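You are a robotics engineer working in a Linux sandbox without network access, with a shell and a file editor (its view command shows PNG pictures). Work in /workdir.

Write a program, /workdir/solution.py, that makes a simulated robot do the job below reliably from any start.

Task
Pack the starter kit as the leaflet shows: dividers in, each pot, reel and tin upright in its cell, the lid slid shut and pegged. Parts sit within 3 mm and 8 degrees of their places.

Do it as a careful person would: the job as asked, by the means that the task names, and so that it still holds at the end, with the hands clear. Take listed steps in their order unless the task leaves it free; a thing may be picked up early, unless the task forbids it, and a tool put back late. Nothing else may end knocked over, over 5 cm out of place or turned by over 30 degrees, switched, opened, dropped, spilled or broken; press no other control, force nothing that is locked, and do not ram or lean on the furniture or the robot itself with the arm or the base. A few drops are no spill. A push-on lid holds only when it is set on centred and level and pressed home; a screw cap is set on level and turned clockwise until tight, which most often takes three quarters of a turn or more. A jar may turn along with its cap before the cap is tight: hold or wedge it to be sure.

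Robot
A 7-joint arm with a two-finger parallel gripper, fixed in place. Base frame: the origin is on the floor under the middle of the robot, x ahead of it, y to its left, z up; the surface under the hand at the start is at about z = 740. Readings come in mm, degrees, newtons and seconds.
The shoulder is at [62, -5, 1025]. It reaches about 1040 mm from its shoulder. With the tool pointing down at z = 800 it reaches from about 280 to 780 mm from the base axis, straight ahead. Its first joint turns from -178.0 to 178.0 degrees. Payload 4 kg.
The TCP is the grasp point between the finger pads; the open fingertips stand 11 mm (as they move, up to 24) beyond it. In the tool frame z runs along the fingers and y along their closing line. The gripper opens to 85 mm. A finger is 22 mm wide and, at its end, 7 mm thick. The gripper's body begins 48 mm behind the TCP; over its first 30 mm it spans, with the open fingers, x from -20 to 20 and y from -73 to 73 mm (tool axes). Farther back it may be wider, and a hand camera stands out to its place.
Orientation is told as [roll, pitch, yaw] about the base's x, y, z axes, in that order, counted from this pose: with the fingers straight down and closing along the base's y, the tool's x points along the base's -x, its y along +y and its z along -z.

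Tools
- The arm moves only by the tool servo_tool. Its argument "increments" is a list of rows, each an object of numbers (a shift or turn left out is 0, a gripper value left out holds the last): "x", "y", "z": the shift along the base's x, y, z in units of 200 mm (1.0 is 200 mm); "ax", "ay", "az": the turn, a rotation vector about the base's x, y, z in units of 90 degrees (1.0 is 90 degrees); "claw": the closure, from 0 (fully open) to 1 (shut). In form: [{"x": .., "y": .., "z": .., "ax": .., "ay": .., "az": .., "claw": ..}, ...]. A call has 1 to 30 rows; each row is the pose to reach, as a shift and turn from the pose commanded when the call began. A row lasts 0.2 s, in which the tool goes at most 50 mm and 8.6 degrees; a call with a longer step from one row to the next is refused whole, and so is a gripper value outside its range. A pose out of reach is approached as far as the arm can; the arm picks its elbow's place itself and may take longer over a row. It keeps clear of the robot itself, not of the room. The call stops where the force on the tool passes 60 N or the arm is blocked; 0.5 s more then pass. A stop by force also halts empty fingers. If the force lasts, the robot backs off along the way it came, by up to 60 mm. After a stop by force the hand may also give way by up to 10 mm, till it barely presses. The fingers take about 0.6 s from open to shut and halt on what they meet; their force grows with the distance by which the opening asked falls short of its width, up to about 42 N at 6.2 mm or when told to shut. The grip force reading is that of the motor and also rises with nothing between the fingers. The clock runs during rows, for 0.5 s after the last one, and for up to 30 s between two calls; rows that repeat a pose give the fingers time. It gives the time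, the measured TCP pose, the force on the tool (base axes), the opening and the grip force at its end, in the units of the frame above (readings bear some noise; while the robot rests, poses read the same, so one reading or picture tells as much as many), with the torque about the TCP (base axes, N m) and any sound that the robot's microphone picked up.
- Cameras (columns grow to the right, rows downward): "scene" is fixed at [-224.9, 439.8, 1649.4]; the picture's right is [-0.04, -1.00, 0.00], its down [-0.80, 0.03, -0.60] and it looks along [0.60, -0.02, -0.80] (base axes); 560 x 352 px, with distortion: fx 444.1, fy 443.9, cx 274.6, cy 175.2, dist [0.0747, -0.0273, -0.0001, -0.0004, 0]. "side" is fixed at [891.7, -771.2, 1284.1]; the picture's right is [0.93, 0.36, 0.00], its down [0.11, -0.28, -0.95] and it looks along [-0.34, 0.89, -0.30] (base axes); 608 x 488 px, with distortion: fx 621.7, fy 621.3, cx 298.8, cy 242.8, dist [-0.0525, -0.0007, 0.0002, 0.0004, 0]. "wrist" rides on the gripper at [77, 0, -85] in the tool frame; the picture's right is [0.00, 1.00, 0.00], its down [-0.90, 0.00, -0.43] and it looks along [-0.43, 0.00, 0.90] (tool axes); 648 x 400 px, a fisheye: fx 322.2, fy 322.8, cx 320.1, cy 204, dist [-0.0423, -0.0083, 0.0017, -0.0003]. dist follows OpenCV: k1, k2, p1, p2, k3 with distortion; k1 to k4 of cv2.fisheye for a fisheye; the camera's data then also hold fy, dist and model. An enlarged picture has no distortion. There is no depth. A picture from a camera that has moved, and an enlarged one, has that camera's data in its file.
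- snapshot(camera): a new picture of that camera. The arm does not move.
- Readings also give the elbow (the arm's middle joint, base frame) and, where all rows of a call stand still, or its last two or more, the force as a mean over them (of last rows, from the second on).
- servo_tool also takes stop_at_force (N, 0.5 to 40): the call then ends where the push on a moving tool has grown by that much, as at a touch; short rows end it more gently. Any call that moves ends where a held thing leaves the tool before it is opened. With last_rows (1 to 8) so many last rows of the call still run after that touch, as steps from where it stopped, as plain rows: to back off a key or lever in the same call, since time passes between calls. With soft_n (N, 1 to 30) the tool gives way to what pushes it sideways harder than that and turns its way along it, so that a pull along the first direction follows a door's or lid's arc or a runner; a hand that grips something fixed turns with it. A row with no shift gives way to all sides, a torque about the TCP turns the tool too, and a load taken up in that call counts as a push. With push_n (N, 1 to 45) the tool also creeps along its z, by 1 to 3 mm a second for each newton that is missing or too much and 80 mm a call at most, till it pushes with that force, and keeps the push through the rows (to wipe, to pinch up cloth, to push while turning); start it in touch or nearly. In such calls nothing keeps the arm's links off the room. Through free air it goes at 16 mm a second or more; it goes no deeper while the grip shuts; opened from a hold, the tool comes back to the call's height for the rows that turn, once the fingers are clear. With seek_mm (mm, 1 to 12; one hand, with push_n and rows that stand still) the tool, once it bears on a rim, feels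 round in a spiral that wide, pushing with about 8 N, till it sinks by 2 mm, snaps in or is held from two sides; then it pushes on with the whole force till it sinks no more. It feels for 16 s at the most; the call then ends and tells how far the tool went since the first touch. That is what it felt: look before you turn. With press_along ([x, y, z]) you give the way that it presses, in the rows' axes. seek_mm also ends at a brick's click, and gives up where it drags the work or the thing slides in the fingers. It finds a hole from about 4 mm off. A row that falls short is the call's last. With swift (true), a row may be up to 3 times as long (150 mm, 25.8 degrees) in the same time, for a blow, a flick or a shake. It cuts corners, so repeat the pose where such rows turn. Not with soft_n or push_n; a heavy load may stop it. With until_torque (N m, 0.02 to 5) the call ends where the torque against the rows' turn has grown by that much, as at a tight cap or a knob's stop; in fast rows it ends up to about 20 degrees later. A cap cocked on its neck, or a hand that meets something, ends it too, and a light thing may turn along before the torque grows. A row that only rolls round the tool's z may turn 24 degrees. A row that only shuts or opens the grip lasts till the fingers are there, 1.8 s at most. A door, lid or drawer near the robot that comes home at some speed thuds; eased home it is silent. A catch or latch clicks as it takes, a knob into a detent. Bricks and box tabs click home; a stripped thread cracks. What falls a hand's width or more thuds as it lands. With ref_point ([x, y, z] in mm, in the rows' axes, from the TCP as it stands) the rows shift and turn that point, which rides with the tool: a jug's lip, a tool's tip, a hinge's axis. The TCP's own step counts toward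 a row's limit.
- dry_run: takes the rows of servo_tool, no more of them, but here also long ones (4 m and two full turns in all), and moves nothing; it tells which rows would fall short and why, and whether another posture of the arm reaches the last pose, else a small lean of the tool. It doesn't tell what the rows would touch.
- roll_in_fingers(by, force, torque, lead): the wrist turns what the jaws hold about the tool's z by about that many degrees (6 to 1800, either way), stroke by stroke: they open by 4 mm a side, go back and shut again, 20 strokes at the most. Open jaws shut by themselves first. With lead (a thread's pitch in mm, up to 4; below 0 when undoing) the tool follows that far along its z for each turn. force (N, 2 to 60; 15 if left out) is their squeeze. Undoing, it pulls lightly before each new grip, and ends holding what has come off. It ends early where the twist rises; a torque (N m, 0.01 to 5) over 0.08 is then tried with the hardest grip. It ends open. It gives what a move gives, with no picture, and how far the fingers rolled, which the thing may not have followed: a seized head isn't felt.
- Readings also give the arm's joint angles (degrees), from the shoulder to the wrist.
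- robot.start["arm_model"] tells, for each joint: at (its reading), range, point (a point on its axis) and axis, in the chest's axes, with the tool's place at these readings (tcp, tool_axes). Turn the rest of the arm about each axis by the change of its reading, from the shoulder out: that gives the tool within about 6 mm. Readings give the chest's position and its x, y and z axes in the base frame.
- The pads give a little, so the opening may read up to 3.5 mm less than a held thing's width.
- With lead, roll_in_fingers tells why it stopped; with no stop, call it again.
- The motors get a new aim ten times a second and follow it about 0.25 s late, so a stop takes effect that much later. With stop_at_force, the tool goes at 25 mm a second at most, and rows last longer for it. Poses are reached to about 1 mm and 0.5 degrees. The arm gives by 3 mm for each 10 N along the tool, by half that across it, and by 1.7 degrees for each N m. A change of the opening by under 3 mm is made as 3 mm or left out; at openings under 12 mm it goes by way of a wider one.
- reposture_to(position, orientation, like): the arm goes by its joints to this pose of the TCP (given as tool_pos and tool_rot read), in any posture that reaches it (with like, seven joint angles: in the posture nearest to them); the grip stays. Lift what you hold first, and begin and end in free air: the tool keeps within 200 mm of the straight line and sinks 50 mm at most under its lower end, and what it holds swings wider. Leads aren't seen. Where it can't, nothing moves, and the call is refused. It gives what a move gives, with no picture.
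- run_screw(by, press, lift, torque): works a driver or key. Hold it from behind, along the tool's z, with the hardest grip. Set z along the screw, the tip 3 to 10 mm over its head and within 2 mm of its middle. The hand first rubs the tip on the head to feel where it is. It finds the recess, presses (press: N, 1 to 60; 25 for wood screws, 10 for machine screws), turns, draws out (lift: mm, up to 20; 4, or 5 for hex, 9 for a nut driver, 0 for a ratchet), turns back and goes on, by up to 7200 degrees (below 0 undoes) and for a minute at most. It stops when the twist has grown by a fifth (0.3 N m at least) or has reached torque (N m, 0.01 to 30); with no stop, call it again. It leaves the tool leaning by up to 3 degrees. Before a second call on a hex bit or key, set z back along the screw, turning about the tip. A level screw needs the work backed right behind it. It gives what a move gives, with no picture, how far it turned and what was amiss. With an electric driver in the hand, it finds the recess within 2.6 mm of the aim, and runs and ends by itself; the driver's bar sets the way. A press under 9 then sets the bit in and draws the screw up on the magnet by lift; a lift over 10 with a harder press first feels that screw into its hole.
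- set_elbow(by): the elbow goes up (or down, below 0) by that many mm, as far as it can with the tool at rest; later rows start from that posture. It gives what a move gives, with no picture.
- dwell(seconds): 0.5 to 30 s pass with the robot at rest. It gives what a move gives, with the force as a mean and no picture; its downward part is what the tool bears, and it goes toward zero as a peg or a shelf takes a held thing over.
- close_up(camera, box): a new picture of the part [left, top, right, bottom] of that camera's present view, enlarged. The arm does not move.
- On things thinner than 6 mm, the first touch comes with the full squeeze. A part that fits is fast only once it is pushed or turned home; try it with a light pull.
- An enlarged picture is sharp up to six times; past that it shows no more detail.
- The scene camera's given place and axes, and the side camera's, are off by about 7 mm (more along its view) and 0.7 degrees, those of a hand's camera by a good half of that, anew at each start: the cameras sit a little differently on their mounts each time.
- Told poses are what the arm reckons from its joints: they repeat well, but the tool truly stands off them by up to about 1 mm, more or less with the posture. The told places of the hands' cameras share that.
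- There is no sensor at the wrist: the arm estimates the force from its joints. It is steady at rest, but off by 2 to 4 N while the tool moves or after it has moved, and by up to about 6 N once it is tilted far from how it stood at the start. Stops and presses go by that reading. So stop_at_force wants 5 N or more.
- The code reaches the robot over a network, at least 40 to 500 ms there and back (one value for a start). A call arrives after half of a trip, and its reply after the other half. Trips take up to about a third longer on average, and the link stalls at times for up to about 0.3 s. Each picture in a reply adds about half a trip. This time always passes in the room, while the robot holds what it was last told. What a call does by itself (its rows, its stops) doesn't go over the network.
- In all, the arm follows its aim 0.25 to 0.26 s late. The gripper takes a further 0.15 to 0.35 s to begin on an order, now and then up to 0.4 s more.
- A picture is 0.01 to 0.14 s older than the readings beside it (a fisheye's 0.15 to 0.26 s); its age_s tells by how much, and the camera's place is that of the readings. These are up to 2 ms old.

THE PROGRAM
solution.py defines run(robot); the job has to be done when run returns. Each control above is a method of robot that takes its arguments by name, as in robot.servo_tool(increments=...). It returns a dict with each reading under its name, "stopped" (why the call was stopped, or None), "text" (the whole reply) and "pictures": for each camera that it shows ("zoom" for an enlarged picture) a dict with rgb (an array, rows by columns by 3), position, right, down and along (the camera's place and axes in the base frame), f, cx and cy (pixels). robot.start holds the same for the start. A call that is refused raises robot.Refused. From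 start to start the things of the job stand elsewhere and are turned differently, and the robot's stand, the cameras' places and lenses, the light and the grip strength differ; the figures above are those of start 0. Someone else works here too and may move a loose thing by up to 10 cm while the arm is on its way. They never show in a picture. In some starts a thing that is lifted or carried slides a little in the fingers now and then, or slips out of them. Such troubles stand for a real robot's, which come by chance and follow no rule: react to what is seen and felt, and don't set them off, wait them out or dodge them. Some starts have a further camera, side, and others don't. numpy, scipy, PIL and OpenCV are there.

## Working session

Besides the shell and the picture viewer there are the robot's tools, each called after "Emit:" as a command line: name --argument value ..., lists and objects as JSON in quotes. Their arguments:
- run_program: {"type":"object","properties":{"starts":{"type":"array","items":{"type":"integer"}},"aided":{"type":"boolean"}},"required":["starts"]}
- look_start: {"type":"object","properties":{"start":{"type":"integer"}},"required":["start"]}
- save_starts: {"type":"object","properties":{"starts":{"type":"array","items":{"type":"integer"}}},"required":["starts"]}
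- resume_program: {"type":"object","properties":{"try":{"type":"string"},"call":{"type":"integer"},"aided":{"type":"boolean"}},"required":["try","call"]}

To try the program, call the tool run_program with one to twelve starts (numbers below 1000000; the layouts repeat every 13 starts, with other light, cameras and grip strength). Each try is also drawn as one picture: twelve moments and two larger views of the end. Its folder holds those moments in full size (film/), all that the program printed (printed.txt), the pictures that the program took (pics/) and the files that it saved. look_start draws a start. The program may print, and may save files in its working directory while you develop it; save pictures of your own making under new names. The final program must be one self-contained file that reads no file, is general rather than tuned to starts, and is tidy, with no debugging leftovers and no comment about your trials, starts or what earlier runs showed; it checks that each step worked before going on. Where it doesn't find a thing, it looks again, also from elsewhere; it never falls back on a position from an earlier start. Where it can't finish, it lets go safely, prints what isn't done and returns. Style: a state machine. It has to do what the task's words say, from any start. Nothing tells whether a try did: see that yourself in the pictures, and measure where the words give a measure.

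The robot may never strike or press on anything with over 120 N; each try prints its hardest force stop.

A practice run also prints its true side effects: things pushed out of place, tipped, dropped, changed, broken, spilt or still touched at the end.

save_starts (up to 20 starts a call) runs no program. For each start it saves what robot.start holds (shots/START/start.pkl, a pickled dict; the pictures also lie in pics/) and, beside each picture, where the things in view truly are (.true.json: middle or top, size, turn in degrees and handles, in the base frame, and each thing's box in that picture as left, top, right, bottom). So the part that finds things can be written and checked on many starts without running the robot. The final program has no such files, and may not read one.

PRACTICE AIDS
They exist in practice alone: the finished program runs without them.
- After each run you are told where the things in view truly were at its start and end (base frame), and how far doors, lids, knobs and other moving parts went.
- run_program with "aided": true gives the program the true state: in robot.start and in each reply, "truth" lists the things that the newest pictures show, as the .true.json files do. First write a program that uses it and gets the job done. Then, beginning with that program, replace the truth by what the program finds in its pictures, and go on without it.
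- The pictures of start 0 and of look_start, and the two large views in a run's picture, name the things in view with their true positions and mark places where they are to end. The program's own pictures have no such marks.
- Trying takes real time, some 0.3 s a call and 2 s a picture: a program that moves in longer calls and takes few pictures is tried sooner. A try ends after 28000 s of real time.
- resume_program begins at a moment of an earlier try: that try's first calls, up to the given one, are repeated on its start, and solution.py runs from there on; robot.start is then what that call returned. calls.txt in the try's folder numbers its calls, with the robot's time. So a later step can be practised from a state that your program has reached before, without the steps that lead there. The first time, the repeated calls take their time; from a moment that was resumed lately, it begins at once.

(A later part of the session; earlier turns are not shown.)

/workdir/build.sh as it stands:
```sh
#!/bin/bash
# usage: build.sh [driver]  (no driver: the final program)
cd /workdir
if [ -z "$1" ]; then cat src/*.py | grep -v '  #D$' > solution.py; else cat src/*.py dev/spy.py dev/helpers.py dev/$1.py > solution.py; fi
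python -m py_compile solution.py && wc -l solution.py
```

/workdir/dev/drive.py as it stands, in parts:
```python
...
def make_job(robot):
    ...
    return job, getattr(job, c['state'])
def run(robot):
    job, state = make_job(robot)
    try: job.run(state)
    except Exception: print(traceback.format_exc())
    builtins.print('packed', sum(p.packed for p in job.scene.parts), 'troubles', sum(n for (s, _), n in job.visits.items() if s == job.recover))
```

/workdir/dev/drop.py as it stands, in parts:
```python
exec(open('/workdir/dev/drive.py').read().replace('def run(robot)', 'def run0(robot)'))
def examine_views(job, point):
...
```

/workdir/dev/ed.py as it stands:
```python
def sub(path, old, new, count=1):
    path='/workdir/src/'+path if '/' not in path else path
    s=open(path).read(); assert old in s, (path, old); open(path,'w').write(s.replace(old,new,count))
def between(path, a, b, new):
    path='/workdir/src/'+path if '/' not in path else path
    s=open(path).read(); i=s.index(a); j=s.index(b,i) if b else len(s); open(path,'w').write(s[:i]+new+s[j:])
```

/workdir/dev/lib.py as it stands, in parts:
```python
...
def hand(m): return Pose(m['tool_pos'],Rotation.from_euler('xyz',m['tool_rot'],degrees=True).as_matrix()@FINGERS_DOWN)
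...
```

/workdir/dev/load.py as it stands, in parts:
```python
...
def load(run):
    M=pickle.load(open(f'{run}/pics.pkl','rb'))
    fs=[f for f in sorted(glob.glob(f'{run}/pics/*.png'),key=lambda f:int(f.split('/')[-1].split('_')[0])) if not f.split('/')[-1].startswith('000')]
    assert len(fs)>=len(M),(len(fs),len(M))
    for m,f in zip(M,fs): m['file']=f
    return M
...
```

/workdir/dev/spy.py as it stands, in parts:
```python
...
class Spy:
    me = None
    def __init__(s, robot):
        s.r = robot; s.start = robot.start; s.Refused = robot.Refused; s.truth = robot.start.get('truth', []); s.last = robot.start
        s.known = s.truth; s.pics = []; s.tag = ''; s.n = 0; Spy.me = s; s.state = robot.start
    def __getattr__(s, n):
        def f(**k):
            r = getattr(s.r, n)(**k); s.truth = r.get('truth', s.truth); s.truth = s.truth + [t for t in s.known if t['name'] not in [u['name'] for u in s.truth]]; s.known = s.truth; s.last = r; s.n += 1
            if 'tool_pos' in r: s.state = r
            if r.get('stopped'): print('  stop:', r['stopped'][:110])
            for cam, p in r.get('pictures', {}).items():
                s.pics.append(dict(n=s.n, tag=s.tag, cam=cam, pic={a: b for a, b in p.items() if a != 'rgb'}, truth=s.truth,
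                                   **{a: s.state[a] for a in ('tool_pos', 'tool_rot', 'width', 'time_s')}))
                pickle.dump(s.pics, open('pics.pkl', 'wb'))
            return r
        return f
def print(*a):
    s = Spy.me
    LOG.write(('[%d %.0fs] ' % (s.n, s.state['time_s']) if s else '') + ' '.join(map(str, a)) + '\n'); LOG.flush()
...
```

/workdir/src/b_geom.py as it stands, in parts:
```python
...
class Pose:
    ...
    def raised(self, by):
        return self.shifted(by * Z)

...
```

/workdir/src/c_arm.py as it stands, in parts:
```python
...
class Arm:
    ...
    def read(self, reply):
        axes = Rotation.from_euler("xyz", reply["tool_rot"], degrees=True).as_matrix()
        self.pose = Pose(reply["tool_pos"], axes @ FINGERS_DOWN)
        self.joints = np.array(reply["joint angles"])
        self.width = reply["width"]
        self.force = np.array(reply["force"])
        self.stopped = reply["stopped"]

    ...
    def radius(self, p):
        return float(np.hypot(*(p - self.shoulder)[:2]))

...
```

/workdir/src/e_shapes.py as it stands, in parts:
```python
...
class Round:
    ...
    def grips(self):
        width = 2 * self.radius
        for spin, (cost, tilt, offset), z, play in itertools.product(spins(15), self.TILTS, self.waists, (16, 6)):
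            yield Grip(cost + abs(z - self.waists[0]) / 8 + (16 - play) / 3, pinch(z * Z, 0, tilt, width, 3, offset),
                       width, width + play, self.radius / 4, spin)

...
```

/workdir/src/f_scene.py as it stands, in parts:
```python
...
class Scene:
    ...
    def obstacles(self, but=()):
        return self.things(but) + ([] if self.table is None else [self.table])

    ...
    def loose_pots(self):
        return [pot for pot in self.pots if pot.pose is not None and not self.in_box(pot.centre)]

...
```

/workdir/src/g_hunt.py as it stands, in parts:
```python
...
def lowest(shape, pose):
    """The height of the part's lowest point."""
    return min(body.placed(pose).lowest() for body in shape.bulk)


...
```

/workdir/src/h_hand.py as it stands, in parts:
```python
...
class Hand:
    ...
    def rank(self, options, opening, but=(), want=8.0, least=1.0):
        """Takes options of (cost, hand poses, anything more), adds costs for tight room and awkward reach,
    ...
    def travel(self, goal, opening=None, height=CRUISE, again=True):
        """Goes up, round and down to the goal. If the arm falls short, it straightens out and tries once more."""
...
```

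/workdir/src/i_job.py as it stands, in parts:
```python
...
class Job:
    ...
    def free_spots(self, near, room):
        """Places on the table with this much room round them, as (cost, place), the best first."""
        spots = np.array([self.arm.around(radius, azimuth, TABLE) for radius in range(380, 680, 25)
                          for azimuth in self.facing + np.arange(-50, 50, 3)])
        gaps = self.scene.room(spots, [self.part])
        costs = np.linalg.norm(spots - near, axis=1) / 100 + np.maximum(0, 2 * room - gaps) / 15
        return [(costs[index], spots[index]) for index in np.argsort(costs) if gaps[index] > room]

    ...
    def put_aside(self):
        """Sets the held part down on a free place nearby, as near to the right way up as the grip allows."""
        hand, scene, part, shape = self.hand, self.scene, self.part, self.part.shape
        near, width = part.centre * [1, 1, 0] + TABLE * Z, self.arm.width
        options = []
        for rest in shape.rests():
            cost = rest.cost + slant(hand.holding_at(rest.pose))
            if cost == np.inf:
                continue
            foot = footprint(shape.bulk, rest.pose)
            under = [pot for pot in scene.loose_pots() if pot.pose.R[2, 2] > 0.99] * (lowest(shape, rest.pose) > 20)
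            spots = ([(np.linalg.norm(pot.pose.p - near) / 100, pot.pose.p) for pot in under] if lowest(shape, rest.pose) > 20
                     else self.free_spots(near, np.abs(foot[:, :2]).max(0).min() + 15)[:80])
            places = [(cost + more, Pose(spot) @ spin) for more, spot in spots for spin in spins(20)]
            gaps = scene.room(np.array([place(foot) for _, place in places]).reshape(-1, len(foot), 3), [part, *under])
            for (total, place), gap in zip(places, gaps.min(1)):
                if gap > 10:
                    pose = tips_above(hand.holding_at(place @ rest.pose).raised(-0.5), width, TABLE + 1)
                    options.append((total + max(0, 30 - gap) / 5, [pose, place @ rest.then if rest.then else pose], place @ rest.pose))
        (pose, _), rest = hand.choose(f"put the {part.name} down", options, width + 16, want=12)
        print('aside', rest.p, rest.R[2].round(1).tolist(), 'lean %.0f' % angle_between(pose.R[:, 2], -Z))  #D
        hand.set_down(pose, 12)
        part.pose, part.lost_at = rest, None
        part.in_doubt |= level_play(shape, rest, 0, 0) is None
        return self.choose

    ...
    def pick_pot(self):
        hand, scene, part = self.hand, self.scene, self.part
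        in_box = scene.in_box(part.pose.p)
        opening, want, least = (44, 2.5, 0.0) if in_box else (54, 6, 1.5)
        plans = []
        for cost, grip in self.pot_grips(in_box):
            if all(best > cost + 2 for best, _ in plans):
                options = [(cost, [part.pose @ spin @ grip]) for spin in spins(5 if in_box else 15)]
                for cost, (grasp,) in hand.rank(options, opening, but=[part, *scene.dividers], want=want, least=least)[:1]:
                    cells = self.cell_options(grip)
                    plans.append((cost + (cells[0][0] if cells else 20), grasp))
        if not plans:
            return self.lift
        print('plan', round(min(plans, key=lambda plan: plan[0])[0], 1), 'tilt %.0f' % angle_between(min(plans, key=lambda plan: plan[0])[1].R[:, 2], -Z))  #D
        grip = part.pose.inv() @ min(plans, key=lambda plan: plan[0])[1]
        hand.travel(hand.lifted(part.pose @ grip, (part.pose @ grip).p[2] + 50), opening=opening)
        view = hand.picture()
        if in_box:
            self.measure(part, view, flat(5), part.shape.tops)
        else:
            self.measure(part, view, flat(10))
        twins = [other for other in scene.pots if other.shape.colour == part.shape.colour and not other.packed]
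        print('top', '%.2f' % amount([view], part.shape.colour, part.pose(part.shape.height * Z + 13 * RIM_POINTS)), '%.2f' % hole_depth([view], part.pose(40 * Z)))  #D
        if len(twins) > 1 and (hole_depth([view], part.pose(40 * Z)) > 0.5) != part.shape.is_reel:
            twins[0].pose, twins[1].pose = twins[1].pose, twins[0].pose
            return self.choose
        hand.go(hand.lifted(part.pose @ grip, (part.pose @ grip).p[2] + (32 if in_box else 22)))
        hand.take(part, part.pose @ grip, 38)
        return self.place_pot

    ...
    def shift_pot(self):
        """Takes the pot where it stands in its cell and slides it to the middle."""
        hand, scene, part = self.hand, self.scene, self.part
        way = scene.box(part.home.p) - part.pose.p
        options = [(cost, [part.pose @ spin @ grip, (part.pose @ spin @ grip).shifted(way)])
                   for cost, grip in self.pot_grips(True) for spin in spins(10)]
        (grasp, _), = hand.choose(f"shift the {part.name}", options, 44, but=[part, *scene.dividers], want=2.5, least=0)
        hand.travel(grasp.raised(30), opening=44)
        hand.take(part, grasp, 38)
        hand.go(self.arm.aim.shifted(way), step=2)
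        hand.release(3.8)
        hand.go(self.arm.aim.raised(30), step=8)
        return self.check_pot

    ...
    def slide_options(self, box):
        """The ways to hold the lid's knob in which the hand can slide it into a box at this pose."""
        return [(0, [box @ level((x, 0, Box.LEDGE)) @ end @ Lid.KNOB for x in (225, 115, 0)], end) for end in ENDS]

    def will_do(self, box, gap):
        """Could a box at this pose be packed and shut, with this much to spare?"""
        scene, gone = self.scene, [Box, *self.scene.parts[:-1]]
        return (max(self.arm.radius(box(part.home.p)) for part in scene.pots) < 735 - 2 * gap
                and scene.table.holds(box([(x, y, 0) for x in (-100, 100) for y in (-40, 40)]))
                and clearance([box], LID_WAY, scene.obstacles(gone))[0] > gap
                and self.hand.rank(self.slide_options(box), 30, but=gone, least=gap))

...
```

```bash
cd /workdir && tail -7 runs/023_start85/log.txt | cut -c1-200; grep -h "Trouble\|short \[\|repost" runs/023_*/log.txt | cut -c1-220; grep -h " press " runs/023_*/log.txt | awk '{printf "%.1f ", $4}'; echo; grep -h "found white\|hole" runs/023_*/log.txt | cut -c1-80
```

```text
  File "solution.py", line 1644, in run
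    state = state()
  File "solution.py", line 1906, in put_aside
    under = [pot for pot in scene.loose_pots() if pot.pose.R[2, 2] > 0.99] * (lowest(shape, rest.pose) > 20)
            ~~~~~~~~~~~~~~~~~~~~~~~~~~~~~~~~~~~~~~~~~~~~~~~~~~~~~~~~~~~~~~~^~~~~~~~~~~~~~~~~~~~~~~~~~~~~~~~~
TypeError: can't multiply sequence by non-int of type 'numpy.bool'

[12 25s] repostured [20.7 19.4  0.2 72.8  0.2 85.7  0.3]
[16 29s] repostured [ 8.3  5.5 -1.  94.9  0.  57.6  0.3]
[2 8s] reposture refused [ 68.9   7.1 -28.2  94.    5.2  58.   -4.4]  for u in s.truth]]; s.known = s.truth; s.last = r; s.n += 1
[4 12s] reposture refused [ 69.9   7.2 -29.2  93.9   5.3  58.1  -4.3]  for u in s.truth]]; s.known = s.truth; s.last = r; s.n += 1
[16 28s] repostured [-0.4  5.4  1.4 95.1 -0.3 57.5  0.5]
[47 104s] Trouble: met something on the way down to the box's wall.
[12 22s] repostured [37.4 19.4 -0.3 72.8  0.4 85.8  0.1]
[122 251s] Trouble: no room or reach to shift the purple pot.
[8 16s] repostured [56.9 19.5 -1.1 72.7  0.6 85.9 -0.3]
0.3 0.2 0.3 0.3 -0.6 -0.3 -0.4 -0.4 -0.6 -0.4 -0.3 -0.3 -0.4 -0.5 -0.3 -0.4 -0.3 -0.4 -0.5 -0.8 
[30 62s] found white [1.83, 2.42, 0.37, 0.33]
[30 62s] hole [0.6700000166893005, 0.23000000417232513]
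[30 60s] found white [1.72, 2.52, 0.52, 0.29]
[30 60s] hole [0.7799999713897705, 0.28999999165534973]
[31 67s] found white [1.94, 2.46, 0.54, 0.49]
[31 67s] hole [0.800000011920929, 0.23000000417232513]
[30 58s] found white [2.04, 2.14, 0.53, 0.43]
[30 58s] hole [0.7099999785423279, 0.2199999988079071]
[63 130s] found white [2.04, 2.34, 0.54, 0.32]
[63 130s] hole [0.6600000262260437, 0.20999999344348907]
[31 56s] found white [1.72, 2.35, 0.81, 0.77]
[31 56s] hole [0.8600000143051147, 0.20000000298023224]
[138 274s] found white [1.75, 2.23, 0.79, 0.84]
[138 274s] hole [0.7599999904632568, 0.2199999988079071]
[31 57s] found white [2.0, 2.63, 0.37, 0.4]
[31 57s] hole [0.7799999713897705, 0.25]
```

```bash
cd /workdir && grep -B7 -A1 "Trouble" runs/023_start87/log.txt | cut -c1-200; grep -A12 "Trouble" runs/023_start87/log.txt | grep "found box"; grep -B12 "Trouble" runs/023_start88/log.txt | cut -c1-200;  grep -A40 "Trouble" runs/023_start88/log.txt | grep "==\|result\|down\|cell"| cut -c1-160; grep -A7 "reposture refused" runs/023_*/log.txt | grep -i "refused:" | cut -c1-300
```

```text
[34 75s] box 1.00 [-0.3 -0.3] 0.03 err [-0.3 -0.4  0. ] 0.3
[43 97s] box 0.95 [-0.  -0.1] -0.98 err [-0.3 -0.4  0. ] 0.3
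[43 97s] == choose long divider
[43 97s] == make_room long divider
[43 97s] turn box (0, -25, 0, 0, 0, 10) [ -6.  -56.5  74.5] []
[45 99s] box 0.96 [-0.1 -0.1] -0.01 err [-0.2 -0.4  0. ] 0.3
[47 104s]   stop: stopped in row 4: the force on the tool changed by as much as was asked; the commanded pose now lies on the ro
[47 104s] Trouble: met something on the way down to the box's wall.
[47 104s] == recover long divider
[63 130s] found box [0.96, 0.34] 0.90 err [-1.  1.  0.] -0.2
[111 232s] top 0.92 0.00
[114 237s] take purple pot 37.5 [0.3 0.3 0.3]
[114 237s] == place_pot purple pot
[114 237s] cell 1.4
[116 241s] held purple pot tool [ 0.7 -0.1  0.4] tilt 0
[116 241s] box 0.86 [-0.3 -0.6] -0.06 err [ 0.6 -0.3  0. ] -0.1
[118 246s]  down [ 0.6 -0.4  0.6] [-1.2 -0.7  0.2] None
[120 249s] == check_pot purple pot
[122 251s] box 0.98 [0.5 0.2] -0.1 err [0.2 0.1 0. ] -0.2
[122 251s] measure purple pot 0.88 [-2.   0.4  0. ] err [-0.1  0.3  0. ] -45.2
[122 251s] result purple pot at [-2.3  0.2] yaw 45 tilt 0 z [748.0, 788.0] seen [-2.   0.4] colour 0.92
[122 251s] == shift_pot purple pot
[122 251s] Trouble: no room or reach to shift the purple pot.
[122 251s] == recover purple pot
[123 253s] == survey purple pot
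[138 274s] == choose purple pot
[138 274s] == make_room purple pot
[138 274s] == choose purple pot
[138 274s] == check_pot purple pot
[140 288s] result purple pot at [-2.4  0.2] yaw 45 tilt 0 z [748.0, 788.0] seen [-1.7 -0.1] colour 0.92
[140 288s] == choose purple pot
[140 288s] == pick_pot green pot
[145 299s] == place_pot green pot
[145 299s] cell 1.0
[149 308s]  down [-0.8  0.3  0.5] [ 0.  -1.2  1.1] None
[151 311s] == check_pot green pot
[153 313s] result green pot at [-0.7 -0.6] yaw -90 tilt 0 z [748.0, 788.0] seen [-0.3 -0.6] colour 0.92
[153 313s] == choose green pot
[153 313s] == pick_pot yellow pot
runs/023_start85/log.txt-Refused: it found no way there; nothing moved
runs/023_start85/log.txt-Refused: it found no way there; nothing moved
```

```bash
cd /workdir && cat > /tmp/e3.py <<'E'
exec(open('/workdir/dev/ed.py').read())
J='i_job.py'
between(J,'            under = [pot for pot in scene.loose_pots()','            places = [(cost + more','''            spots, under = self.free_spots(near, np.abs(foot[:, :2]).max(0).min() + 15)[:80], []
            if lowest(shape, rest.pose) > 20:
                under = [pot for pot in scene.loose_pots() if pot.pose.R[2, 2] > 0.99]
                spots = [(np.linalg.norm(pot.pose.p - near) / 100, pot.pose.p) for pot in under]
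''')
sub(J,'''        return (max(self.arm.radius(box(part.home.p))''','''        slides = self.hand.rank(self.slide_options(box), 30, but=gone, least=gap)
        return (any(max(map(self.arm.strain, poses)) < 2.6 - gap / 20 for _, poses, _ in slides)
                and max(self.arm.radius(box(part.home.p))''')
sub(J,'''scene.obstacles(gone))[0] > gap
                and self.hand.rank(self.slide_options(box), 30, but=gone, least=gap))''','''scene.obstacles(gone))[0] > gap)''')
sub(J,'(44, 2.5, 0.0) if in_box','(42, 2.5, -0.3) if in_box')
sub(J,'options, 44, but=[part, *scene.dividers], want=2.5, least=0)\n        hand.travel(grasp.raised(30), opening=44)','options, 42, but=[part, *scene.dividers], want=2.5, least=-0.5)\n        hand.travel(grasp.raised(30), opening=42)')
sub('e_shapes.py','self.waists, (16, 6))','self.waists, (16, 8, 4))')
E
python /tmp/e3.py; python - <<'E'
import pickle
M=pickle.load(open('/workdir/runs/023_start87/pics.pkl','rb'))
last=None
for m in M:
    b=[t for t in m['truth'] if t['name']=='kit box']
    if b and (b[0]['centre'],b[0]['yaw'])!=last: last=(b[0]['centre'],b[0]['yaw']); print(m['n'],m['time_s'],last)
E
./build.sh drive
```

```text
4 9.3 ([419.0, 424.0, 771.0], 43.0)
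43 97.0 ([419.0, 424.0, 771.0], 102.0)
51 113.2 ([446.0, 409.0, 771.0], 104.0)
87 193.5 ([447.0, 408.0, 771.0], 104.0)
106 236.2 ([448.0, 408.0, 771.0], 104.0)
145 322.9 ([449.0, 408.0, 771.0], 104.0)
156 343.3 ([449.0, 409.0, 771.0], 104.0)
2443 solution.py
```

Emit:
run_program --starts '[78,77,90]' --aided true

```text
start 78: the program ran to its end; ended at 869 s after 381 calls; force stops 0; side effects: none; picture: runs/024_start78/film.png
truly, at the start (base frame, mm): kit box middle [493.0, 476.0, 771.0], turned 50.0 degrees; long divider middle [594.0, 287.0, 759.0], turned -54.0 degrees; short divider middle [507.0, 223.0, 759.0], turned -54.0 degrees; short divider middle [536.0, 244.0, 759.0], turned -54.0 degrees; short divider middle [565.0, 265.0, 759.0], turned -54.0 degrees; red bead pot middle [437.0, 582.0, 760.0], turned -34.0 degrees; yellow bead pot middle [194.0, 477.0, 760.0], turned -61.0 degrees; green bead pot middle [260.0, 786.0, 760.0], turned -126.0 degrees; purple bead pot middle [348.0, 519.0, 760.0], turned 90.0 degrees; pink bead pot middle [209.0, 629.0, 760.0], turned -156.0 degrees; white thread reel middle [279.0, 449.0, 760.0], turned 38.0 degrees; blue thread reel middle [311.0, 610.0, 760.0], turned -22.0 degrees; clasp tin middle [254.0, 692.0, 759.0], turned -173.0 degrees; sliding lid middle [745.0, 323.0, 752.0], turned -46.0 degrees; locking peg middle [308.0, 411.0, 756.0], turned -111.0 degrees; peg block middle [410.0, 325.0, 751.0], turned -45.0 degrees
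truly, at the end (base frame, mm): kit box middle [353.0, 561.0, 771.0], turned -29.0 degrees; long divider middle [347.0, 564.0, 762.0], turned -29.0 degrees; short divider middle [394.0, 538.0, 762.0], turned 61.0 degrees; short divider middle [347.0, 564.0, 762.0], turned 61.0 degrees; short divider middle [300.0, 591.0, 762.0], turned 61.0 degrees; red bead pot middle [290.0, 626.0, 768.0], turned -154.0 degrees; yellow bead pot middle [337.0, 602.0, 768.0], turned -83.0 degrees; green bead pot middle [384.0, 574.0, 768.0], turned -116.0 degrees; purple bead pot middle [431.0, 549.0, 768.0], turned 44.0 degrees; pink bead pot middle [264.0, 581.0, 768.0], turned 159.0 degrees; white thread reel middle [311.0, 554.0, 768.0], turned -29.0 degrees; blue thread reel middle [357.0, 528.0, 768.0], turned -70.0 degrees; clasp tin middle [405.0, 501.0, 767.0], turned -9.0 degrees; sliding lid middle [355.0, 560.0, 804.0], turned -29.0 degrees; locking peg middle [449.0, 508.0, 796.0], turned -136.0 degrees; peg block middle [410.0, 325.0, 751.0], turned -45.0 degrees
packed 14 troubles 1

start 77: the program ran to its end; ended at 923 s after 349 calls; force stops 0; side effects: none; picture: runs/024_start77/film.png
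truly, at the start (base frame, mm): kit box middle [538.0, 285.0, 771.0], turned -40.0 degrees; long divider middle [729.0, 52.0, 759.0], turned -25.0 degrees; short divider middle [683.0, -46.0, 759.0], turned -25.0 degrees; short divider middle [698.0, -13.0, 759.0], turned -25.0 degrees; short divider middle [714.0, 20.0, 759.0], turned -25.0 degrees; red bead pot middle [314.0, 398.0, 760.0], turned 126.0 degrees; yellow bead pot middle [470.0, 586.0, 760.0], turned -48.0 degrees; green bead pot middle [315.0, 503.0, 760.0], turned 169.0 degrees; purple bead pot middle [414.0, 540.0, 760.0], turned -106.0 degrees; pink bead pot middle [480.0, 665.0, 760.0], turned 71.0 degrees; white thread reel middle [549.0, 512.0, 760.0], turned -75.0 degrees; blue thread reel middle [374.0, 451.0, 760.0], turned -78.0 degrees; clasp tin middle [307.0, 301.0, 759.0], turned 126.0 degrees; sliding lid middle [954.0, 156.0, 752.0], turned 149.0 degrees; locking peg middle [571.0, 451.0, 756.0], turned 141.0 degrees; peg block middle [516.0, 148.0, 751.0], turned -45.0 degrees
truly, at the end (base frame, mm): kit box middle [540.0, 287.0, 771.0], turned -40.0 degrees; long divider middle [535.0, 291.0, 762.0], turned -40.0 degrees; short divider middle [577.0, 256.0, 762.0], turned 50.0 degrees; short divider middle [535.0, 291.0, 762.0], turned 50.0 degrees; short divider middle [493.0, 325.0, 762.0], turned 50.0 degrees; red bead pot middle [314.0, 398.0, 760.0], turned 126.0 degrees; yellow bead pot middle [470.0, 586.0, 760.0], turned -48.0 degrees; green bead pot middle [315.0, 503.0, 760.0], turned 169.0 degrees; purple bead pot middle [299.0, 610.0, 760.0], turned 11.0 degrees; pink bead pot middle [480.0, 665.0, 760.0], turned 71.0 degrees; white thread reel middle [549.0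, 512.0, 760.0], turned -75.0 degrees; blue thread reel middle [374.0, 451.0, 760.0], turned -78.0 degrees; clasp tin middle [307.0, 301.0, 759.0], turned 126.0 degrees; sliding lid middle [954.0, 156.0, 752.0], turned 149.0 degrees; locking peg middle [571.0, 451.0, 756.0], turned 141.0 degrees
packed 4 troubles 2

start 90: the program ran to its end; ended at 884 s after 338 calls; force stops 0; side effects: none; picture: runs/024_start90/film.png
truly, at the start (base frame, mm): kit box middle [538.0, 285.0, 771.0], turned -40.0 degrees; long divider middle [729.0, 52.0, 759.0], turned -25.0 degrees; short divider middle [683.0, -46.0, 759.0], turned -25.0 degrees; short divider middle [698.0, -13.0, 759.0], turned -25.0 degrees; short divider middle [714.0, 20.0, 759.0], turned -25.0 degrees; red bead pot middle [314.0, 398.0, 760.0], turned 126.0 degrees; yellow bead pot middle [470.0, 586.0, 760.0], turned -48.0 degrees; green bead pot middle [315.0, 503.0, 760.0], turned 169.0 degrees; purple bead pot middle [414.0, 540.0, 760.0], turned -106.0 degrees; pink bead pot middle [480.0, 665.0, 760.0], turned 71.0 degrees; white thread reel middle [549.0, 512.0, 760.0], turned -75.0 degrees; blue thread reel middle [374.0, 451.0, 760.0], turned -78.0 degrees; clasp tin middle [307.0, 301.0, 759.0], turned 126.0 degrees; sliding lid middle [954.0, 156.0, 752.0], turned 149.0 degrees; locking peg middle [571.0, 451.0, 756.0], turned 141.0 degrees; peg block middle [516.0, 148.0, 751.0], turned -45.0 degrees
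truly, at the end (base frame, mm): kit box middle [540.0, 286.0, 771.0], turned -40.0 degrees; long divider middle [535.0, 290.0, 762.0], turned -40.0 degrees; short divider middle [577.0, 256.0, 762.0], turned 50.0 degrees; short divider middle [535.0, 290.0, 762.0], turned 50.0 degrees; short divider middle [494.0, 324.0, 762.0], turned 50.0 degrees; red bead pot middle [314.0, 398.0, 760.0], turned 126.0 degrees; yellow bead pot middle [470.0, 586.0, 760.0], turned -48.0 degrees; green bead pot middle [315.0, 503.0, 760.0], turned 169.0 degrees; purple bead pot middle [311.0, 605.0, 760.0], turned -109.0 degrees; pink bead pot middle [480.0, 665.0, 760.0], turned 71.0 degrees; white thread reel middle [549.0, 512.0, 760.0], turned -75.0 degrees; blue thread reel middle [374.0, 451.0, 760.0], turned -78.0 degrees; clasp tin middle [307.0, 301.0, 759.0], turned 126.0 degrees; sliding lid middle [954.0, 156.0, 752.0], turned 149.0 degrees; locking peg middle [571.0, 451.0, 756.0], turned 141.0 degrees; starter kit leaflet middle [786.0, 492.0, 873.0], turned -45.0 degrees
packed 4 troubles 1
```

```bash
cd /workdir && grep -A22 -m1 "== pick_pot purple" runs/024_start90/log.txt | cut -c1-200; grep -h "Trouble" runs/024_*/log.txt | cut -c1-150; grep -h "lift \|aside \| met" runs/024_start78/log.txt | cut -c1-150
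```

```text
[108 251s] == pick_pot purple pot
[108 251s] plan 3.7 tilt 0
[111 257s] measure purple pot 0.79 [-1.8 -1.1  0. ] err [0.4 0.2 0. ] -74.0
[111 257s] top 0.91 0.00
[114 263s] take purple pot 37.6 [ 0.1 -0.1 -0.3]
[114 263s] == place_pot purple pot
[114 263s] cell 2.7
[115 265s]   stop: stopped in row 6: the held thing left the tool; the commanded pose is now the measured one
[115 265s] Trouble: the purple pot slipped out of the fingers.
[115 265s] == recover purple pot
[116 267s] == survey purple pot
[131 290s] leaflet 0.96 [725.3 423.9 740. ] -46.57408196579072
[131 290s] found box [0.94, 0.28] 0.90 err [2.1 0.7 0. ] 0.5
[131 290s] found purple [2.25]
[131 290s] found green [2.17]
[131 290s] found yellow [1.97, 0.45, 0.44]
[131 290s] found red [2.13]
[131 290s] found blue [2.38, 0.6]
[131 290s] found pink [1.96]
[131 290s] found white [1.57, 2.31, 0.49, 0.51]
[131 290s] hole [0.699999988079071, 0.20000000298023224]
[131 290s] found rack [0.98, 0.52] 0.96 err [3.3 0.2 0. ] 0.4
[131 290s] found lid [0.89, 0.41, 0.38] [1.14, 0.76, 0.49, 0.51, 0.35, 0.36] 0.79 err [ 5.  -0.5  0. ] -0.3 [-0.28331168051499844]
[115 270s] Trouble: the purple pot slipped out of the fingers.
[164 396s] Trouble: the purple pot slipped out of the fingers.
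[287 641s] Trouble: the box was not where it had been seen.
[115 265s] Trouble: the purple pot slipped out of the fingers.
[37 99s] == put_aside purple pot
[37 99s] aside [245.3 549.7 740. ] [0.0, 0.0, 1.0] lean 10
[47 130s] == put_aside red pot
[47 130s] aside [129.9 601.1 740. ] [0.0, 0.0, 1.0] lean 0
[252 562s] == lift lid
[254 566s] lift 3.5 lean 10 50 74 [-0.  -2.6 28.2] [0.0, 0.2, -1.0]
[259 576s] == put_aside lid
[259 576s] aside [702.1 129.2 740. ] [0.0, 0.0, 1.0] lean 10
[314 700s] == lift lid
[314 700s] lift 0.6 lean 0 14 38 [ 0.   0.  30.5] [0.0, 0.0, -1.0]
[318 722s] == put_aside lid
[318 722s] aside [551.5 433.  740. ] [0.0, 0.0, 1.0] lean 0
[344 780s] == lift peg
[346 784s] lift 7.7 lean 55 16.0 32.0 [-16.1   0.    8.2] [0.8, 0.0, 0.6]
[354 802s] == put_aside peg
[354 802s] aside [328.  404.6 748. ] [-1.0, 0.0, 0.0] lean 35
[358 815s] == lift peg
[360 820s] lift 2.5 lean 40 16.0 32.0 [18.8  0.  33.5] [-0.8, 0.0, -0.6]
```

```bash
cd /workdir && sed -n '/found lid/,$p' runs/024_start90/log.txt | sed -n '/131 290s. found lid/,$p' | head -24 | cut -c1-220;  grep -B8 -A3 "287 641s. Trouble" runs/024_start78/log.txt | cut -c1-200; grep -A30 "287 641s. Trouble" runs/024_start78/log.txt | grep "found box\|found lid\|aside" | cut -c1-200
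```

```text
[131 290s] found lid [0.89, 0.41, 0.38] [1.14, 0.76, 0.49, 0.51, 0.35, 0.36] 0.79 err [ 5.  -0.5  0. ] -0.3 [-0.28331168051499844]
[131 290s] found block 0.93 err [1.8 0.9 0. ] -87.0
[131 290s] found peg [1.69, 0.16, 0.09, 0.06, 0.03, -0.2] [array([  4.3,   2.9, -16. ])]
[131 290s] == choose purple pot
[131 290s] == examine purple pot
[141 326s] likeness -1.07 -1.00
[141 326s] examined [415.  540.5 760. ] merit 1.35 at [401.4 544.8 760. ] tilt 180  | err [ 0.4 -0.2  0. ] true tilt 0
[141 326s] == choose purple pot
[141 326s] == make_room purple pot
[141 326s] == choose purple pot
[141 326s] == lift purple pot
[143 333s] measure purple pot 1.00 [0.1 0.1 0. ] err [ 0.5 -0.3 40. ] -74.0
[143 333s] lift 7.0 lean 55 38.0 54.0 [-14.9   0.    6.5] [0.8, 0.0, 0.6]
[147 342s] measure purple pot 0.81 [ 0.  -0.2  0. ] err [ 0.5 -0.1 40. ] -74.0
[149 347s] take purple pot 37.2 [ 0.2 -0.2  0.3]
[150 348s] == put_aside purple pot
[150 348s] aside [292.6 611.6 759. ] [-1.0, 0.0, 0.0] lean 35
[155 363s] == choose purple pot
[155 363s] == lift purple pot
[157 368s] measure purple pot 0.78 [ 0.   1.5 -1.2] true [311.0, 606.0, 759.0] yaw -110.0 tilt 90; mine [307.2 608.1 759. ] [0.94, -0.33, 0.0]
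[157 368s] lift 4.8 lean 35 38.0 54.0 [-14.9   0.    6.5] [0.8, 0.0, 0.6]
[160 375s] measure purple pot 0.82 [ 0.  -0.7  2.2] true [311.0, 606.0, 759.0] yaw -110.0 tilt 90; mine [309.  606.7 759. ] [0.94, -0.33, 0.0]
[162 380s] take purple pot 37.6 [-0.4  0.1 -0.1]
[163 381s] == put_aside purple pot
[272 609s] held lid tool [-0.5  0.3 -0.3] tilt 0
[272 609s] box 0.97 [0.2 0.2] 0.01 err [ 0.3 -0.3  0. ] -0.4
[275 613s]  in hand 0.91 [-0.85, 0.1, 0.52] [-0.3, 0.01, 0.03]
[279 622s]    entered [200.6  -0.8  58.7] [ 3.9 -0.4 -0.1] [ 3.5  0.8 -1.2]
[281 632s]    shut [-1.7 -0.1 58.9] [ 4.  -0.3  0.2] [ 1.4  2.3 -3.6]
[283 635s] == check_lid lid
[284 637s] short [-0.7 -2.3  6.9] [ 2.9 -2.5 -0.4] [ 33.2  54.2 -15.1  50.9   1.9  73.4  97.6] (np.float64(684.4289303551423), 81.32080590830219, np.float64(102.3289857834644))
[287 641s] box 0.38 [ 3.2 -4.2] -0.67 err [105.1 -59.6   0. ] -1.1
[287 641s] Trouble: the box was not where it had been seen.
[287 641s] == recover lid
[288 643s] == survey lid
[302 667s] reposture refused [ 75.3   7.  -29.5  94.3   5.4  57.6  -4.6]  for u in s.truth]]; s.known = s.truth; s.last = r; s.n += 1
[304 668s] found box [0.81, 0.28] 0.94 err [0.4 0.1 0. ] -0.1
[304 668s] found lid [0.18, 0.17, 0.17] [0.17, 0.17, 0.13, 0.13, 0.21, 0.41] 0.18 err [ 576.4 -587.   -50. ] 77.1 [-102.85551493780676]
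[318 722s] == put_aside lid
[318 722s] aside [551.5 433.  740. ] [0.0, 0.0, 1.0] lean 0
```

```bash
cd /workdir && ls runs/024_start78 | head; sed -n 275,286p runs/024_start78/calls.txt | cut -c1-330; grep -h "entered\|  shut" runs/022_*/log.txt | cut -c1-100 | head -30
```

```text
calls.txt
ck.pkl
film
film.png
log.txt
pics
pics.pkl
printed.txt
solution.py
275 613.6 s close_up
276 614.9 s servo_tool
277 616.7 s servo_tool
278 620.0 s servo_tool
279 622.5 s servo_tool
280 627.5 s servo_tool
281 632.3 s servo_tool
282 633.6 s servo_tool
283 635.1 s servo_tool
284 637.4 s servo_tool
285 639.1 s servo_tool
286 641.0 s servo_tool
[265 552s]    entered [197.7   0.1  52. ] [-0.2  0.2 -0. ] [ 0.2 -1.5 -1.7]
[267 562s]    shut [ 1.2 -0.3 52.4] [-0.2 -0.1 -0. ] [ 3.1 -2.4 -0.9]
[243 483s]    entered [198.1   0.6  52.2] [-0.2 -0.1  0.1] [ 1.1 -0.  -1.8]
[245 492s]    shut [ 0.1  0.1 52.4] [0.  0.3 0.1] [ 1.7  1.2 -0.2]
[239 481s]    entered [198.   -0.   52.3] [-0.1 -0.   0. ] [2.9 0.6 0.8]
[241 490s]    shut [ 1.2 -0.1 52.9] [-0.1 -0.4  0.1] [4.3 2.4 1.2]
[318 622s]    entered [197.8   0.4  52.3] [-0.1  0.1  0.1] [1.7 1.7 0.1]
[320 631s]    shut [ 1.8  0.1 52.8] [-0.  -0.4  0.1] [3.  2.7 5.2]
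[264 498s]    entered [198.   -1.6  53.4] [ 0.9 -0.3 -0. ] [ 0.1  0.1 -2.8]
[266 507s]    shut [-1.  -1.5 54. ] [ 1.2  0.4 -0. ] [ 3.7 -1.7 -4. ]
[225 447s]    entered [197.8   0.1  52.2] [0.1 0.1 0.2] [ 0.9  1.5 -2. ]
[227 456s]    shut [ 0.4  0.1 52.5] [ 0.1 -0.2  0.2] [ 2.4  2.1 -1.3]
[225 485s]    entered [198.4   0.   52.2] [ 0.1 -0.2  0. ] [-0.3 -0.3 -0.5]
[227 495s]    shut [ 1.2 -0.1 52.2] [ 0.1 -0.3  0.1] [ 2.7 -0.1 -1. ]
[246 497s]    entered [198.5   0.8  52.3] [ 0.3 -0.  -0.1] [ 1.3  0.9 -0.6]
[248 506s]    shut [ 0.8  0.4 52.3] [ 0.4 -0.2 -0. ] [ 5.6  0.8 -1.8]
[325 688s]    entered [197.8  -0.1  51.9] [-0.1  0.2  0. ] [-0.1 -0.9 -1.2]
[327 697s]    shut [ 1.6 -0.4 52.5] [-0.1 -0.1  0.1] [ 4.2  0.7 -2.5]
[282 607s]    entered [197.7   0.4  51.8] [ 0.  -0.1 -0.1] [ 1.5  0.3 -1.5]
[284 617s]    shut [ 0.8 -0.1 52.1] [-0.1 -0.1 -0.1] [ 4.   0.3 -4.5]
```

```bash
cd /workdir && grep -A14 "== slide_lid" runs/024_start78/log.txt | cut -c1-200 | head -40; grep -B3 -A12 "1.6  53.4" runs/022_*/log.txt | cut -c13-200 | grep "result\|short\|box \|entered"
```

```text
[270 603s] == slide_lid lid
[272 609s] held lid tool [-0.5  0.3 -0.3] tilt 0
[272 609s] box 0.97 [0.2 0.2] 0.01 err [ 0.3 -0.3  0. ] -0.4
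[275 613s]  in hand 0.91 [-0.85, 0.1, 0.52] [-0.3, 0.01, 0.03]
[279 622s]    entered [200.6  -0.8  58.7] [ 3.9 -0.4 -0.1] [ 3.5  0.8 -1.2]
[281 632s]    shut [-1.7 -0.1 58.9] [ 4.  -0.3  0.2] [ 1.4  2.3 -3.6]
[283 635s] == check_lid lid
[284 637s] short [-0.7 -2.3  6.9] [ 2.9 -2.5 -0.4] [ 33.2  54.2 -15.1  50.9   1.9  73.4  97.6] (np.float64(684.4289303551423), 81.32080590830219, np.float64(102.3289857834644))
[287 641s] box 0.38 [ 3.2 -4.2] -0.67 err [105.1 -59.6   0. ] -1.1
[287 641s] Trouble: the box was not where it had been seen.
[287 641s] == recover lid
[288 643s] == survey lid
[302 667s] reposture refused [ 75.3   7.  -29.5  94.3   5.4  57.6  -4.6]  for u in s.truth]]; s.known = s.truth; s.last = r; s.n += 1
    return self._answer()
--
[329 746s] == slide_lid lid
[331 753s] held lid tool [-1.8 -0.1 -0.4] tilt 0
[331 753s] box 0.99 [ 0.3 -0.2] -0.02 err [ 1.  -0.4  0. ] -0.1
[334 756s]  in hand 0.94 [0.72, -0.15, -0.22] [-0.02, -0.16, -0.02]
[338 766s]    entered [197.6   0.2  52.4] [-0.  -0.1  0.1] [ 0.7  0.5 -2.5]
[340 775s]    shut [ 0.8  0.3 52.5] [-0.  -0.1  0. ] [ 3.5  0.8 -0.2]
[342 778s] == check_lid lid
[344 780s] box 0.99 [-0.5  0.1] 0.09 err [ 0.6 -0.1  0. ] -0.0
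[344 780s] measure lid 0.88 [0.4 0.2 0. ] err [-1.2  0.5  0. ] -0.0
[344 780s] result lid at [0.6 0.6] yaw 0 tilt 0 z [792.0, 816.0] seen [ 1.2  0.2 52. ]
[344 780s] == choose lid
[344 780s] == lift peg
[346 784s] measure peg 0.93 [0.1 2.  0. ] err [-0.1 -0.3  0. ] -69.0
[346 784s] lift 7.7 lean 55 16.0 32.0 [-16.1   0.    8.2] [0.8, 0.0, 0.6]
[351 797s] measure peg 0.72 [0.3 0.6 0. ] err [ 0.2 -0.9  0. ] -69.0
rt82/log.txt-[257 486s] box 0.99 [-0.3 -0.4] -0.06 err [-1.4  0.6  0. ] 0.2
rt82/log.txt:[264 498s]    entered [198.   -1.6  53.4] [ 0.9 -0.3 -0. ] [ 0.1  0.1 -2.8]
rt82/log.txt-[270 513s] box 0.81 [-0.3 -0.6] 0.18 err [ 25.  -14.8   0. ] 0.4
rt82/log.txt-[270 513s] result lid at [28.  0.] yaw 0 tilt 0 z [792.0, 816.0] seen [-0.2  0.1 52. ]
```

View /workdir/runs/024_start78/film.png

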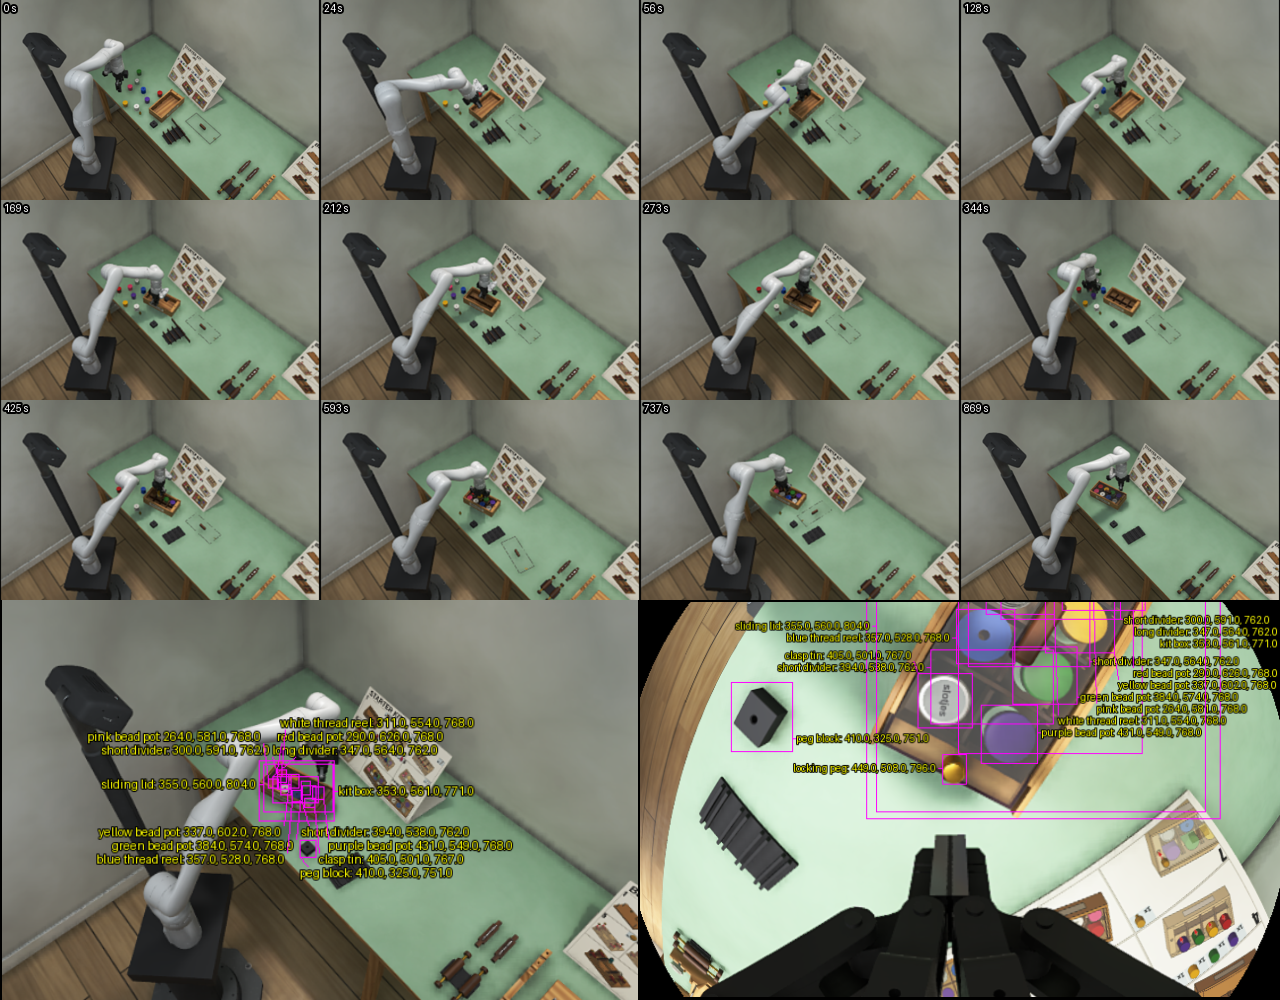

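```bash
cd /workdir && cat > dev/res.py <<'E'
exec(open('/workdir/dev/drive.py').read().replace('def run(robot)', 'def run0(robot)'))
FROM='024_start78'
def run(robot):
    job, state = make_job(robot)
    Spy.verbose = True
    state()
E
python - <<'E'
exec(open('/workdir/dev/ed.py').read())
sub('dev/spy.py',"            if r.get('stopped'): print","            if Spy.verbose and n == 'servo_tool': print('TEXT', len(k['increments']), ' '.join(l for l in r['text'].split('\\n') if not any(w in l for w in ('elbow', 'chest', 'joint', 'width', 'grip_f', 'time_s', 'truth', 'truly')))[:420])\n            if r.get('stopped'): print")
sub('dev/spy.py',"    me = None\n","    me = None; verbose = False\n")
E
./build.sh res
```

```text
2423 solution.py
```

Emit:
resume_program --try "024_start78" --call 270 --aided true

```text
start 78: the program ran to its end; ended at 636 s after 14 calls; force stops 0; side effects: none; picture: runs/025_start78/film.png
truly, at the start (base frame, mm): kit box middle [493.0, 476.0, 771.0], turned 50.0 degrees; long divider middle [594.0, 287.0, 759.0], turned -54.0 degrees; short divider middle [507.0, 223.0, 759.0], turned -54.0 degrees; short divider middle [536.0, 244.0, 759.0], turned -54.0 degrees; short divider middle [565.0, 265.0, 759.0], turned -54.0 degrees; red bead pot middle [437.0, 582.0, 760.0], turned -34.0 degrees; yellow bead pot middle [194.0, 477.0, 760.0], turned -61.0 degrees; green bead pot middle [260.0, 786.0, 760.0], turned -126.0 degrees; purple bead pot middle [348.0, 519.0, 760.0], turned 90.0 degrees; pink bead pot middle [209.0, 629.0, 760.0], turned -156.0 degrees; white thread reel middle [279.0, 449.0, 760.0], turned 38.0 degrees; blue thread reel middle [311.0, 610.0, 760.0], turned -22.0 degrees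; clasp tin middle [254.0, 692.0, 759.0], turned -173.0 degrees; sliding lid middle [745.0, 323.0, 752.0], turned -46.0 degrees; locking peg middle [308.0, 411.0, 756.0], turned -111.0 degrees; peg block middle [410.0, 325.0, 751.0], turned -45.0 degrees
truly, at the end (base frame, mm): kit box middle [270.0, 601.0, 771.0], turned -26.0 degrees; long divider middle [264.0, 604.0, 762.0], turned -26.0 degrees; short divider middle [313.0, 580.0, 762.0], turned 64.0 degrees; short divider middle [264.0, 604.0, 762.0], turned 64.0 degrees; short divider middle [215.0, 628.0, 762.0], turned 64.0 degrees; red bead pot middle [204.0, 663.0, 768.0], turned -151.0 degrees; yellow bead pot middle [253.0, 641.0, 768.0], turned -80.0 degrees; green bead pot middle [301.0, 616.0, 768.0], turned -113.0 degrees; purple bead pot middle [350.0, 593.0, 768.0], turned 47.0 degrees; pink bead pot middle [180.0, 617.0, 768.0], turned 162.0 degrees; white thread reel middle [229.0, 592.0, 768.0], turned -26.0 degrees; blue thread reel middle [277.0, 569.0, 768.0], turned -67.0 degrees; clasp tin middle [325.0, 544.0, 767.0], turned -6.0 degrees; sliding lid middle [465.0, 506.0, 781.0], turned -26.0 degrees; locking peg middle [308.0, 411.0, 756.0], turned -111.0 degrees; peg block middle [410.0, 325.0, 751.0], turned -45.0 degrees
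```

```bash
cd /workdir && cut -c1-520 runs/025_start78/log.txt | sed -n 5,20p
```

```text
[4 613s] TEXT 8 tool_pos: [649.5, 394.4, 862.3] tool_rot: [-0.1, 0.3, -29.4] force: [1.3, 1.6, -1.0] moment: [-0.15, 0.28, 0.18]
[5 614s] TEXT 2 tool_pos: [648.2, 395.6, 856.8] tool_rot: [-2.7, 0.0, -29.0] force: [0.5, 1.1, -1.5] moment: [0.06, 0.22, 0.0]
[6 614s]  in hand 0.94 [-0.33, -0.04, 0.46] [-0.31, -0.01, 0.01]
[7 616s] TEXT 1 tool_pos: [648.0, 394.2, 850.9] tool_rot: [-2.4, 0.2, -29.1] force: [0.6, -0.4, -0.8] moment: [0.2, 0.23, 0.02]
[8 618s] TEXT 5 tool_pos: [648.1, 394.7, 837.7] tool_rot: [-2.3, 0.2, -29.1] force: [2.2, 0.5, -1.0] moment: [-0.09, 0.25, 0.13]
[9 621s] TEXT 13 tool_pos: [648.7, 394.7, 827.0] tool_rot: [3.5, 0.1, -29.8] force: [2.8, 4.6, -1.4] moment: [-0.29, 0.33, -0.24]
[10 623s] TEXT 9 tool_pos: [629.4, 403.0, 826.9] tool_rot: [3.5, -0.3, -29.6] force: [6.0, -0.6, -0.9] moment: [-0.12, 0.46, -0.16]
[10 623s]    entered [201.6  -3.7  56.8] [ 3.3 -0.5 -0.3] [ 5.5  2.4 -0.9]
[11 628s] TEXT 21 tool_pos: [539.4, 454.4, 826.4] tool_rot: [3.4, -0.4, -29.4] force: [4.3, -1.8, -1.8] moment: [-0.1, 0.01, -0.14]
[12 633s] TEXT 20 tool_pos: [455.7, 502.0, 826.8] tool_rot: [3.4, -0.3, -29.4] force: [5.7, -0.9, -0.1] moment: [-0.14, 0.15, -0.05]
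[12 633s]    shut [ 1.6 -2.6 56.7] [ 3.2 -0.5 -0.1] [ 5.4  2.  -0.1]
[13 635s] TEXT 1 tool_pos: [455.7, 502.0, 826.8] tool_rot: [3.4, -0.3, -29.4] force: [1.3, 1.4, 0.4] mean force: [1.7, 0.94, 0.58] moment: [-0.18, 0.24, -0.03]
[14 636s] TEXT 4 tool_pos: [453.3, 504.0, 857.6] tool_rot: [3.8, 0.0, -29.0] force: [0.4, 0.8, -0.3] moment: [-0.11, 0.13, 0.0]
```

```bash
cd /workdir && python - <<'E'
exec(open('/workdir/dev/ed.py').read())
between('dev/spy.py',"print('TEXT'","\n","print('TEXT', [{a: round(b, 3) for a, b in row.items()} for row in k['increments']][-2:], r['text'][:700]) if s.n in (4, 5, 7) else None")
E
./build.sh res
```

```text
2423 solution.py
```

Emit:
resume_program --try "024_start78" --call 270 --aided true

```text
start 78: the program ran to its end; ended at 637 s after 14 calls; force stops 0; side effects: none; picture: runs/026_start78/film.png
truly, at the start (base frame, mm): kit box middle [493.0, 476.0, 771.0], turned 50.0 degrees; long divider middle [594.0, 287.0, 759.0], turned -54.0 degrees; short divider middle [507.0, 223.0, 759.0], turned -54.0 degrees; short divider middle [536.0, 244.0, 759.0], turned -54.0 degrees; short divider middle [565.0, 265.0, 759.0], turned -54.0 degrees; red bead pot middle [437.0, 582.0, 760.0], turned -34.0 degrees; yellow bead pot middle [194.0, 477.0, 760.0], turned -61.0 degrees; green bead pot middle [260.0, 786.0, 760.0], turned -126.0 degrees; purple bead pot middle [348.0, 519.0, 760.0], turned 90.0 degrees; pink bead pot middle [209.0, 629.0, 760.0], turned -156.0 degrees; white thread reel middle [279.0, 449.0, 760.0], turned 38.0 degrees; blue thread reel middle [311.0, 610.0, 760.0], turned -22.0 degrees; clasp tin middle [254.0, 692.0, 759.0], turned -173.0 degrees; sliding lid middle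 [745.0, 323.0, 752.0], turned -46.0 degrees; locking peg middle [308.0, 411.0, 756.0], turned -111.0 degrees; peg block middle [410.0, 325.0, 751.0], turned -45.0 degrees
truly, at the end (base frame, mm): kit box middle [267.0, 603.0, 771.0], turned -26.0 degrees; long divider middle [262.0, 606.0, 762.0], turned -26.0 degrees; short divider middle [310.0, 582.0, 762.0], turned 64.0 degrees; short divider middle [261.0, 606.0, 762.0], turned 64.0 degrees; short divider middle [213.0, 630.0, 762.0], turned 64.0 degrees; red bead pot middle [201.0, 665.0, 768.0], turned -151.0 degrees; yellow bead pot middle [250.0, 643.0, 768.0], turned -80.0 degrees; green bead pot middle [298.0, 618.0, 768.0], turned -113.0 degrees; purple bead pot middle [347.0, 595.0, 768.0], turned 47.0 degrees; pink bead pot middle [178.0, 618.0, 768.0], turned 162.0 degrees; white thread reel middle [226.0, 594.0, 768.0], turned -26.0 degrees; blue thread reel middle [274.0, 571.0, 768.0], turned -67.0 degrees; clasp tin middle [323.0, 546.0, 767.0], turned -6.0 degrees; sliding lid middle [463.0, 507.0, 780.0], turned -27.0 degrees; locking peg middle [308.0, 411.0, 756.0], turned -111.0 degrees; peg block middle [410.0, 325.0, 751.0], turned -45.0 degrees
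```

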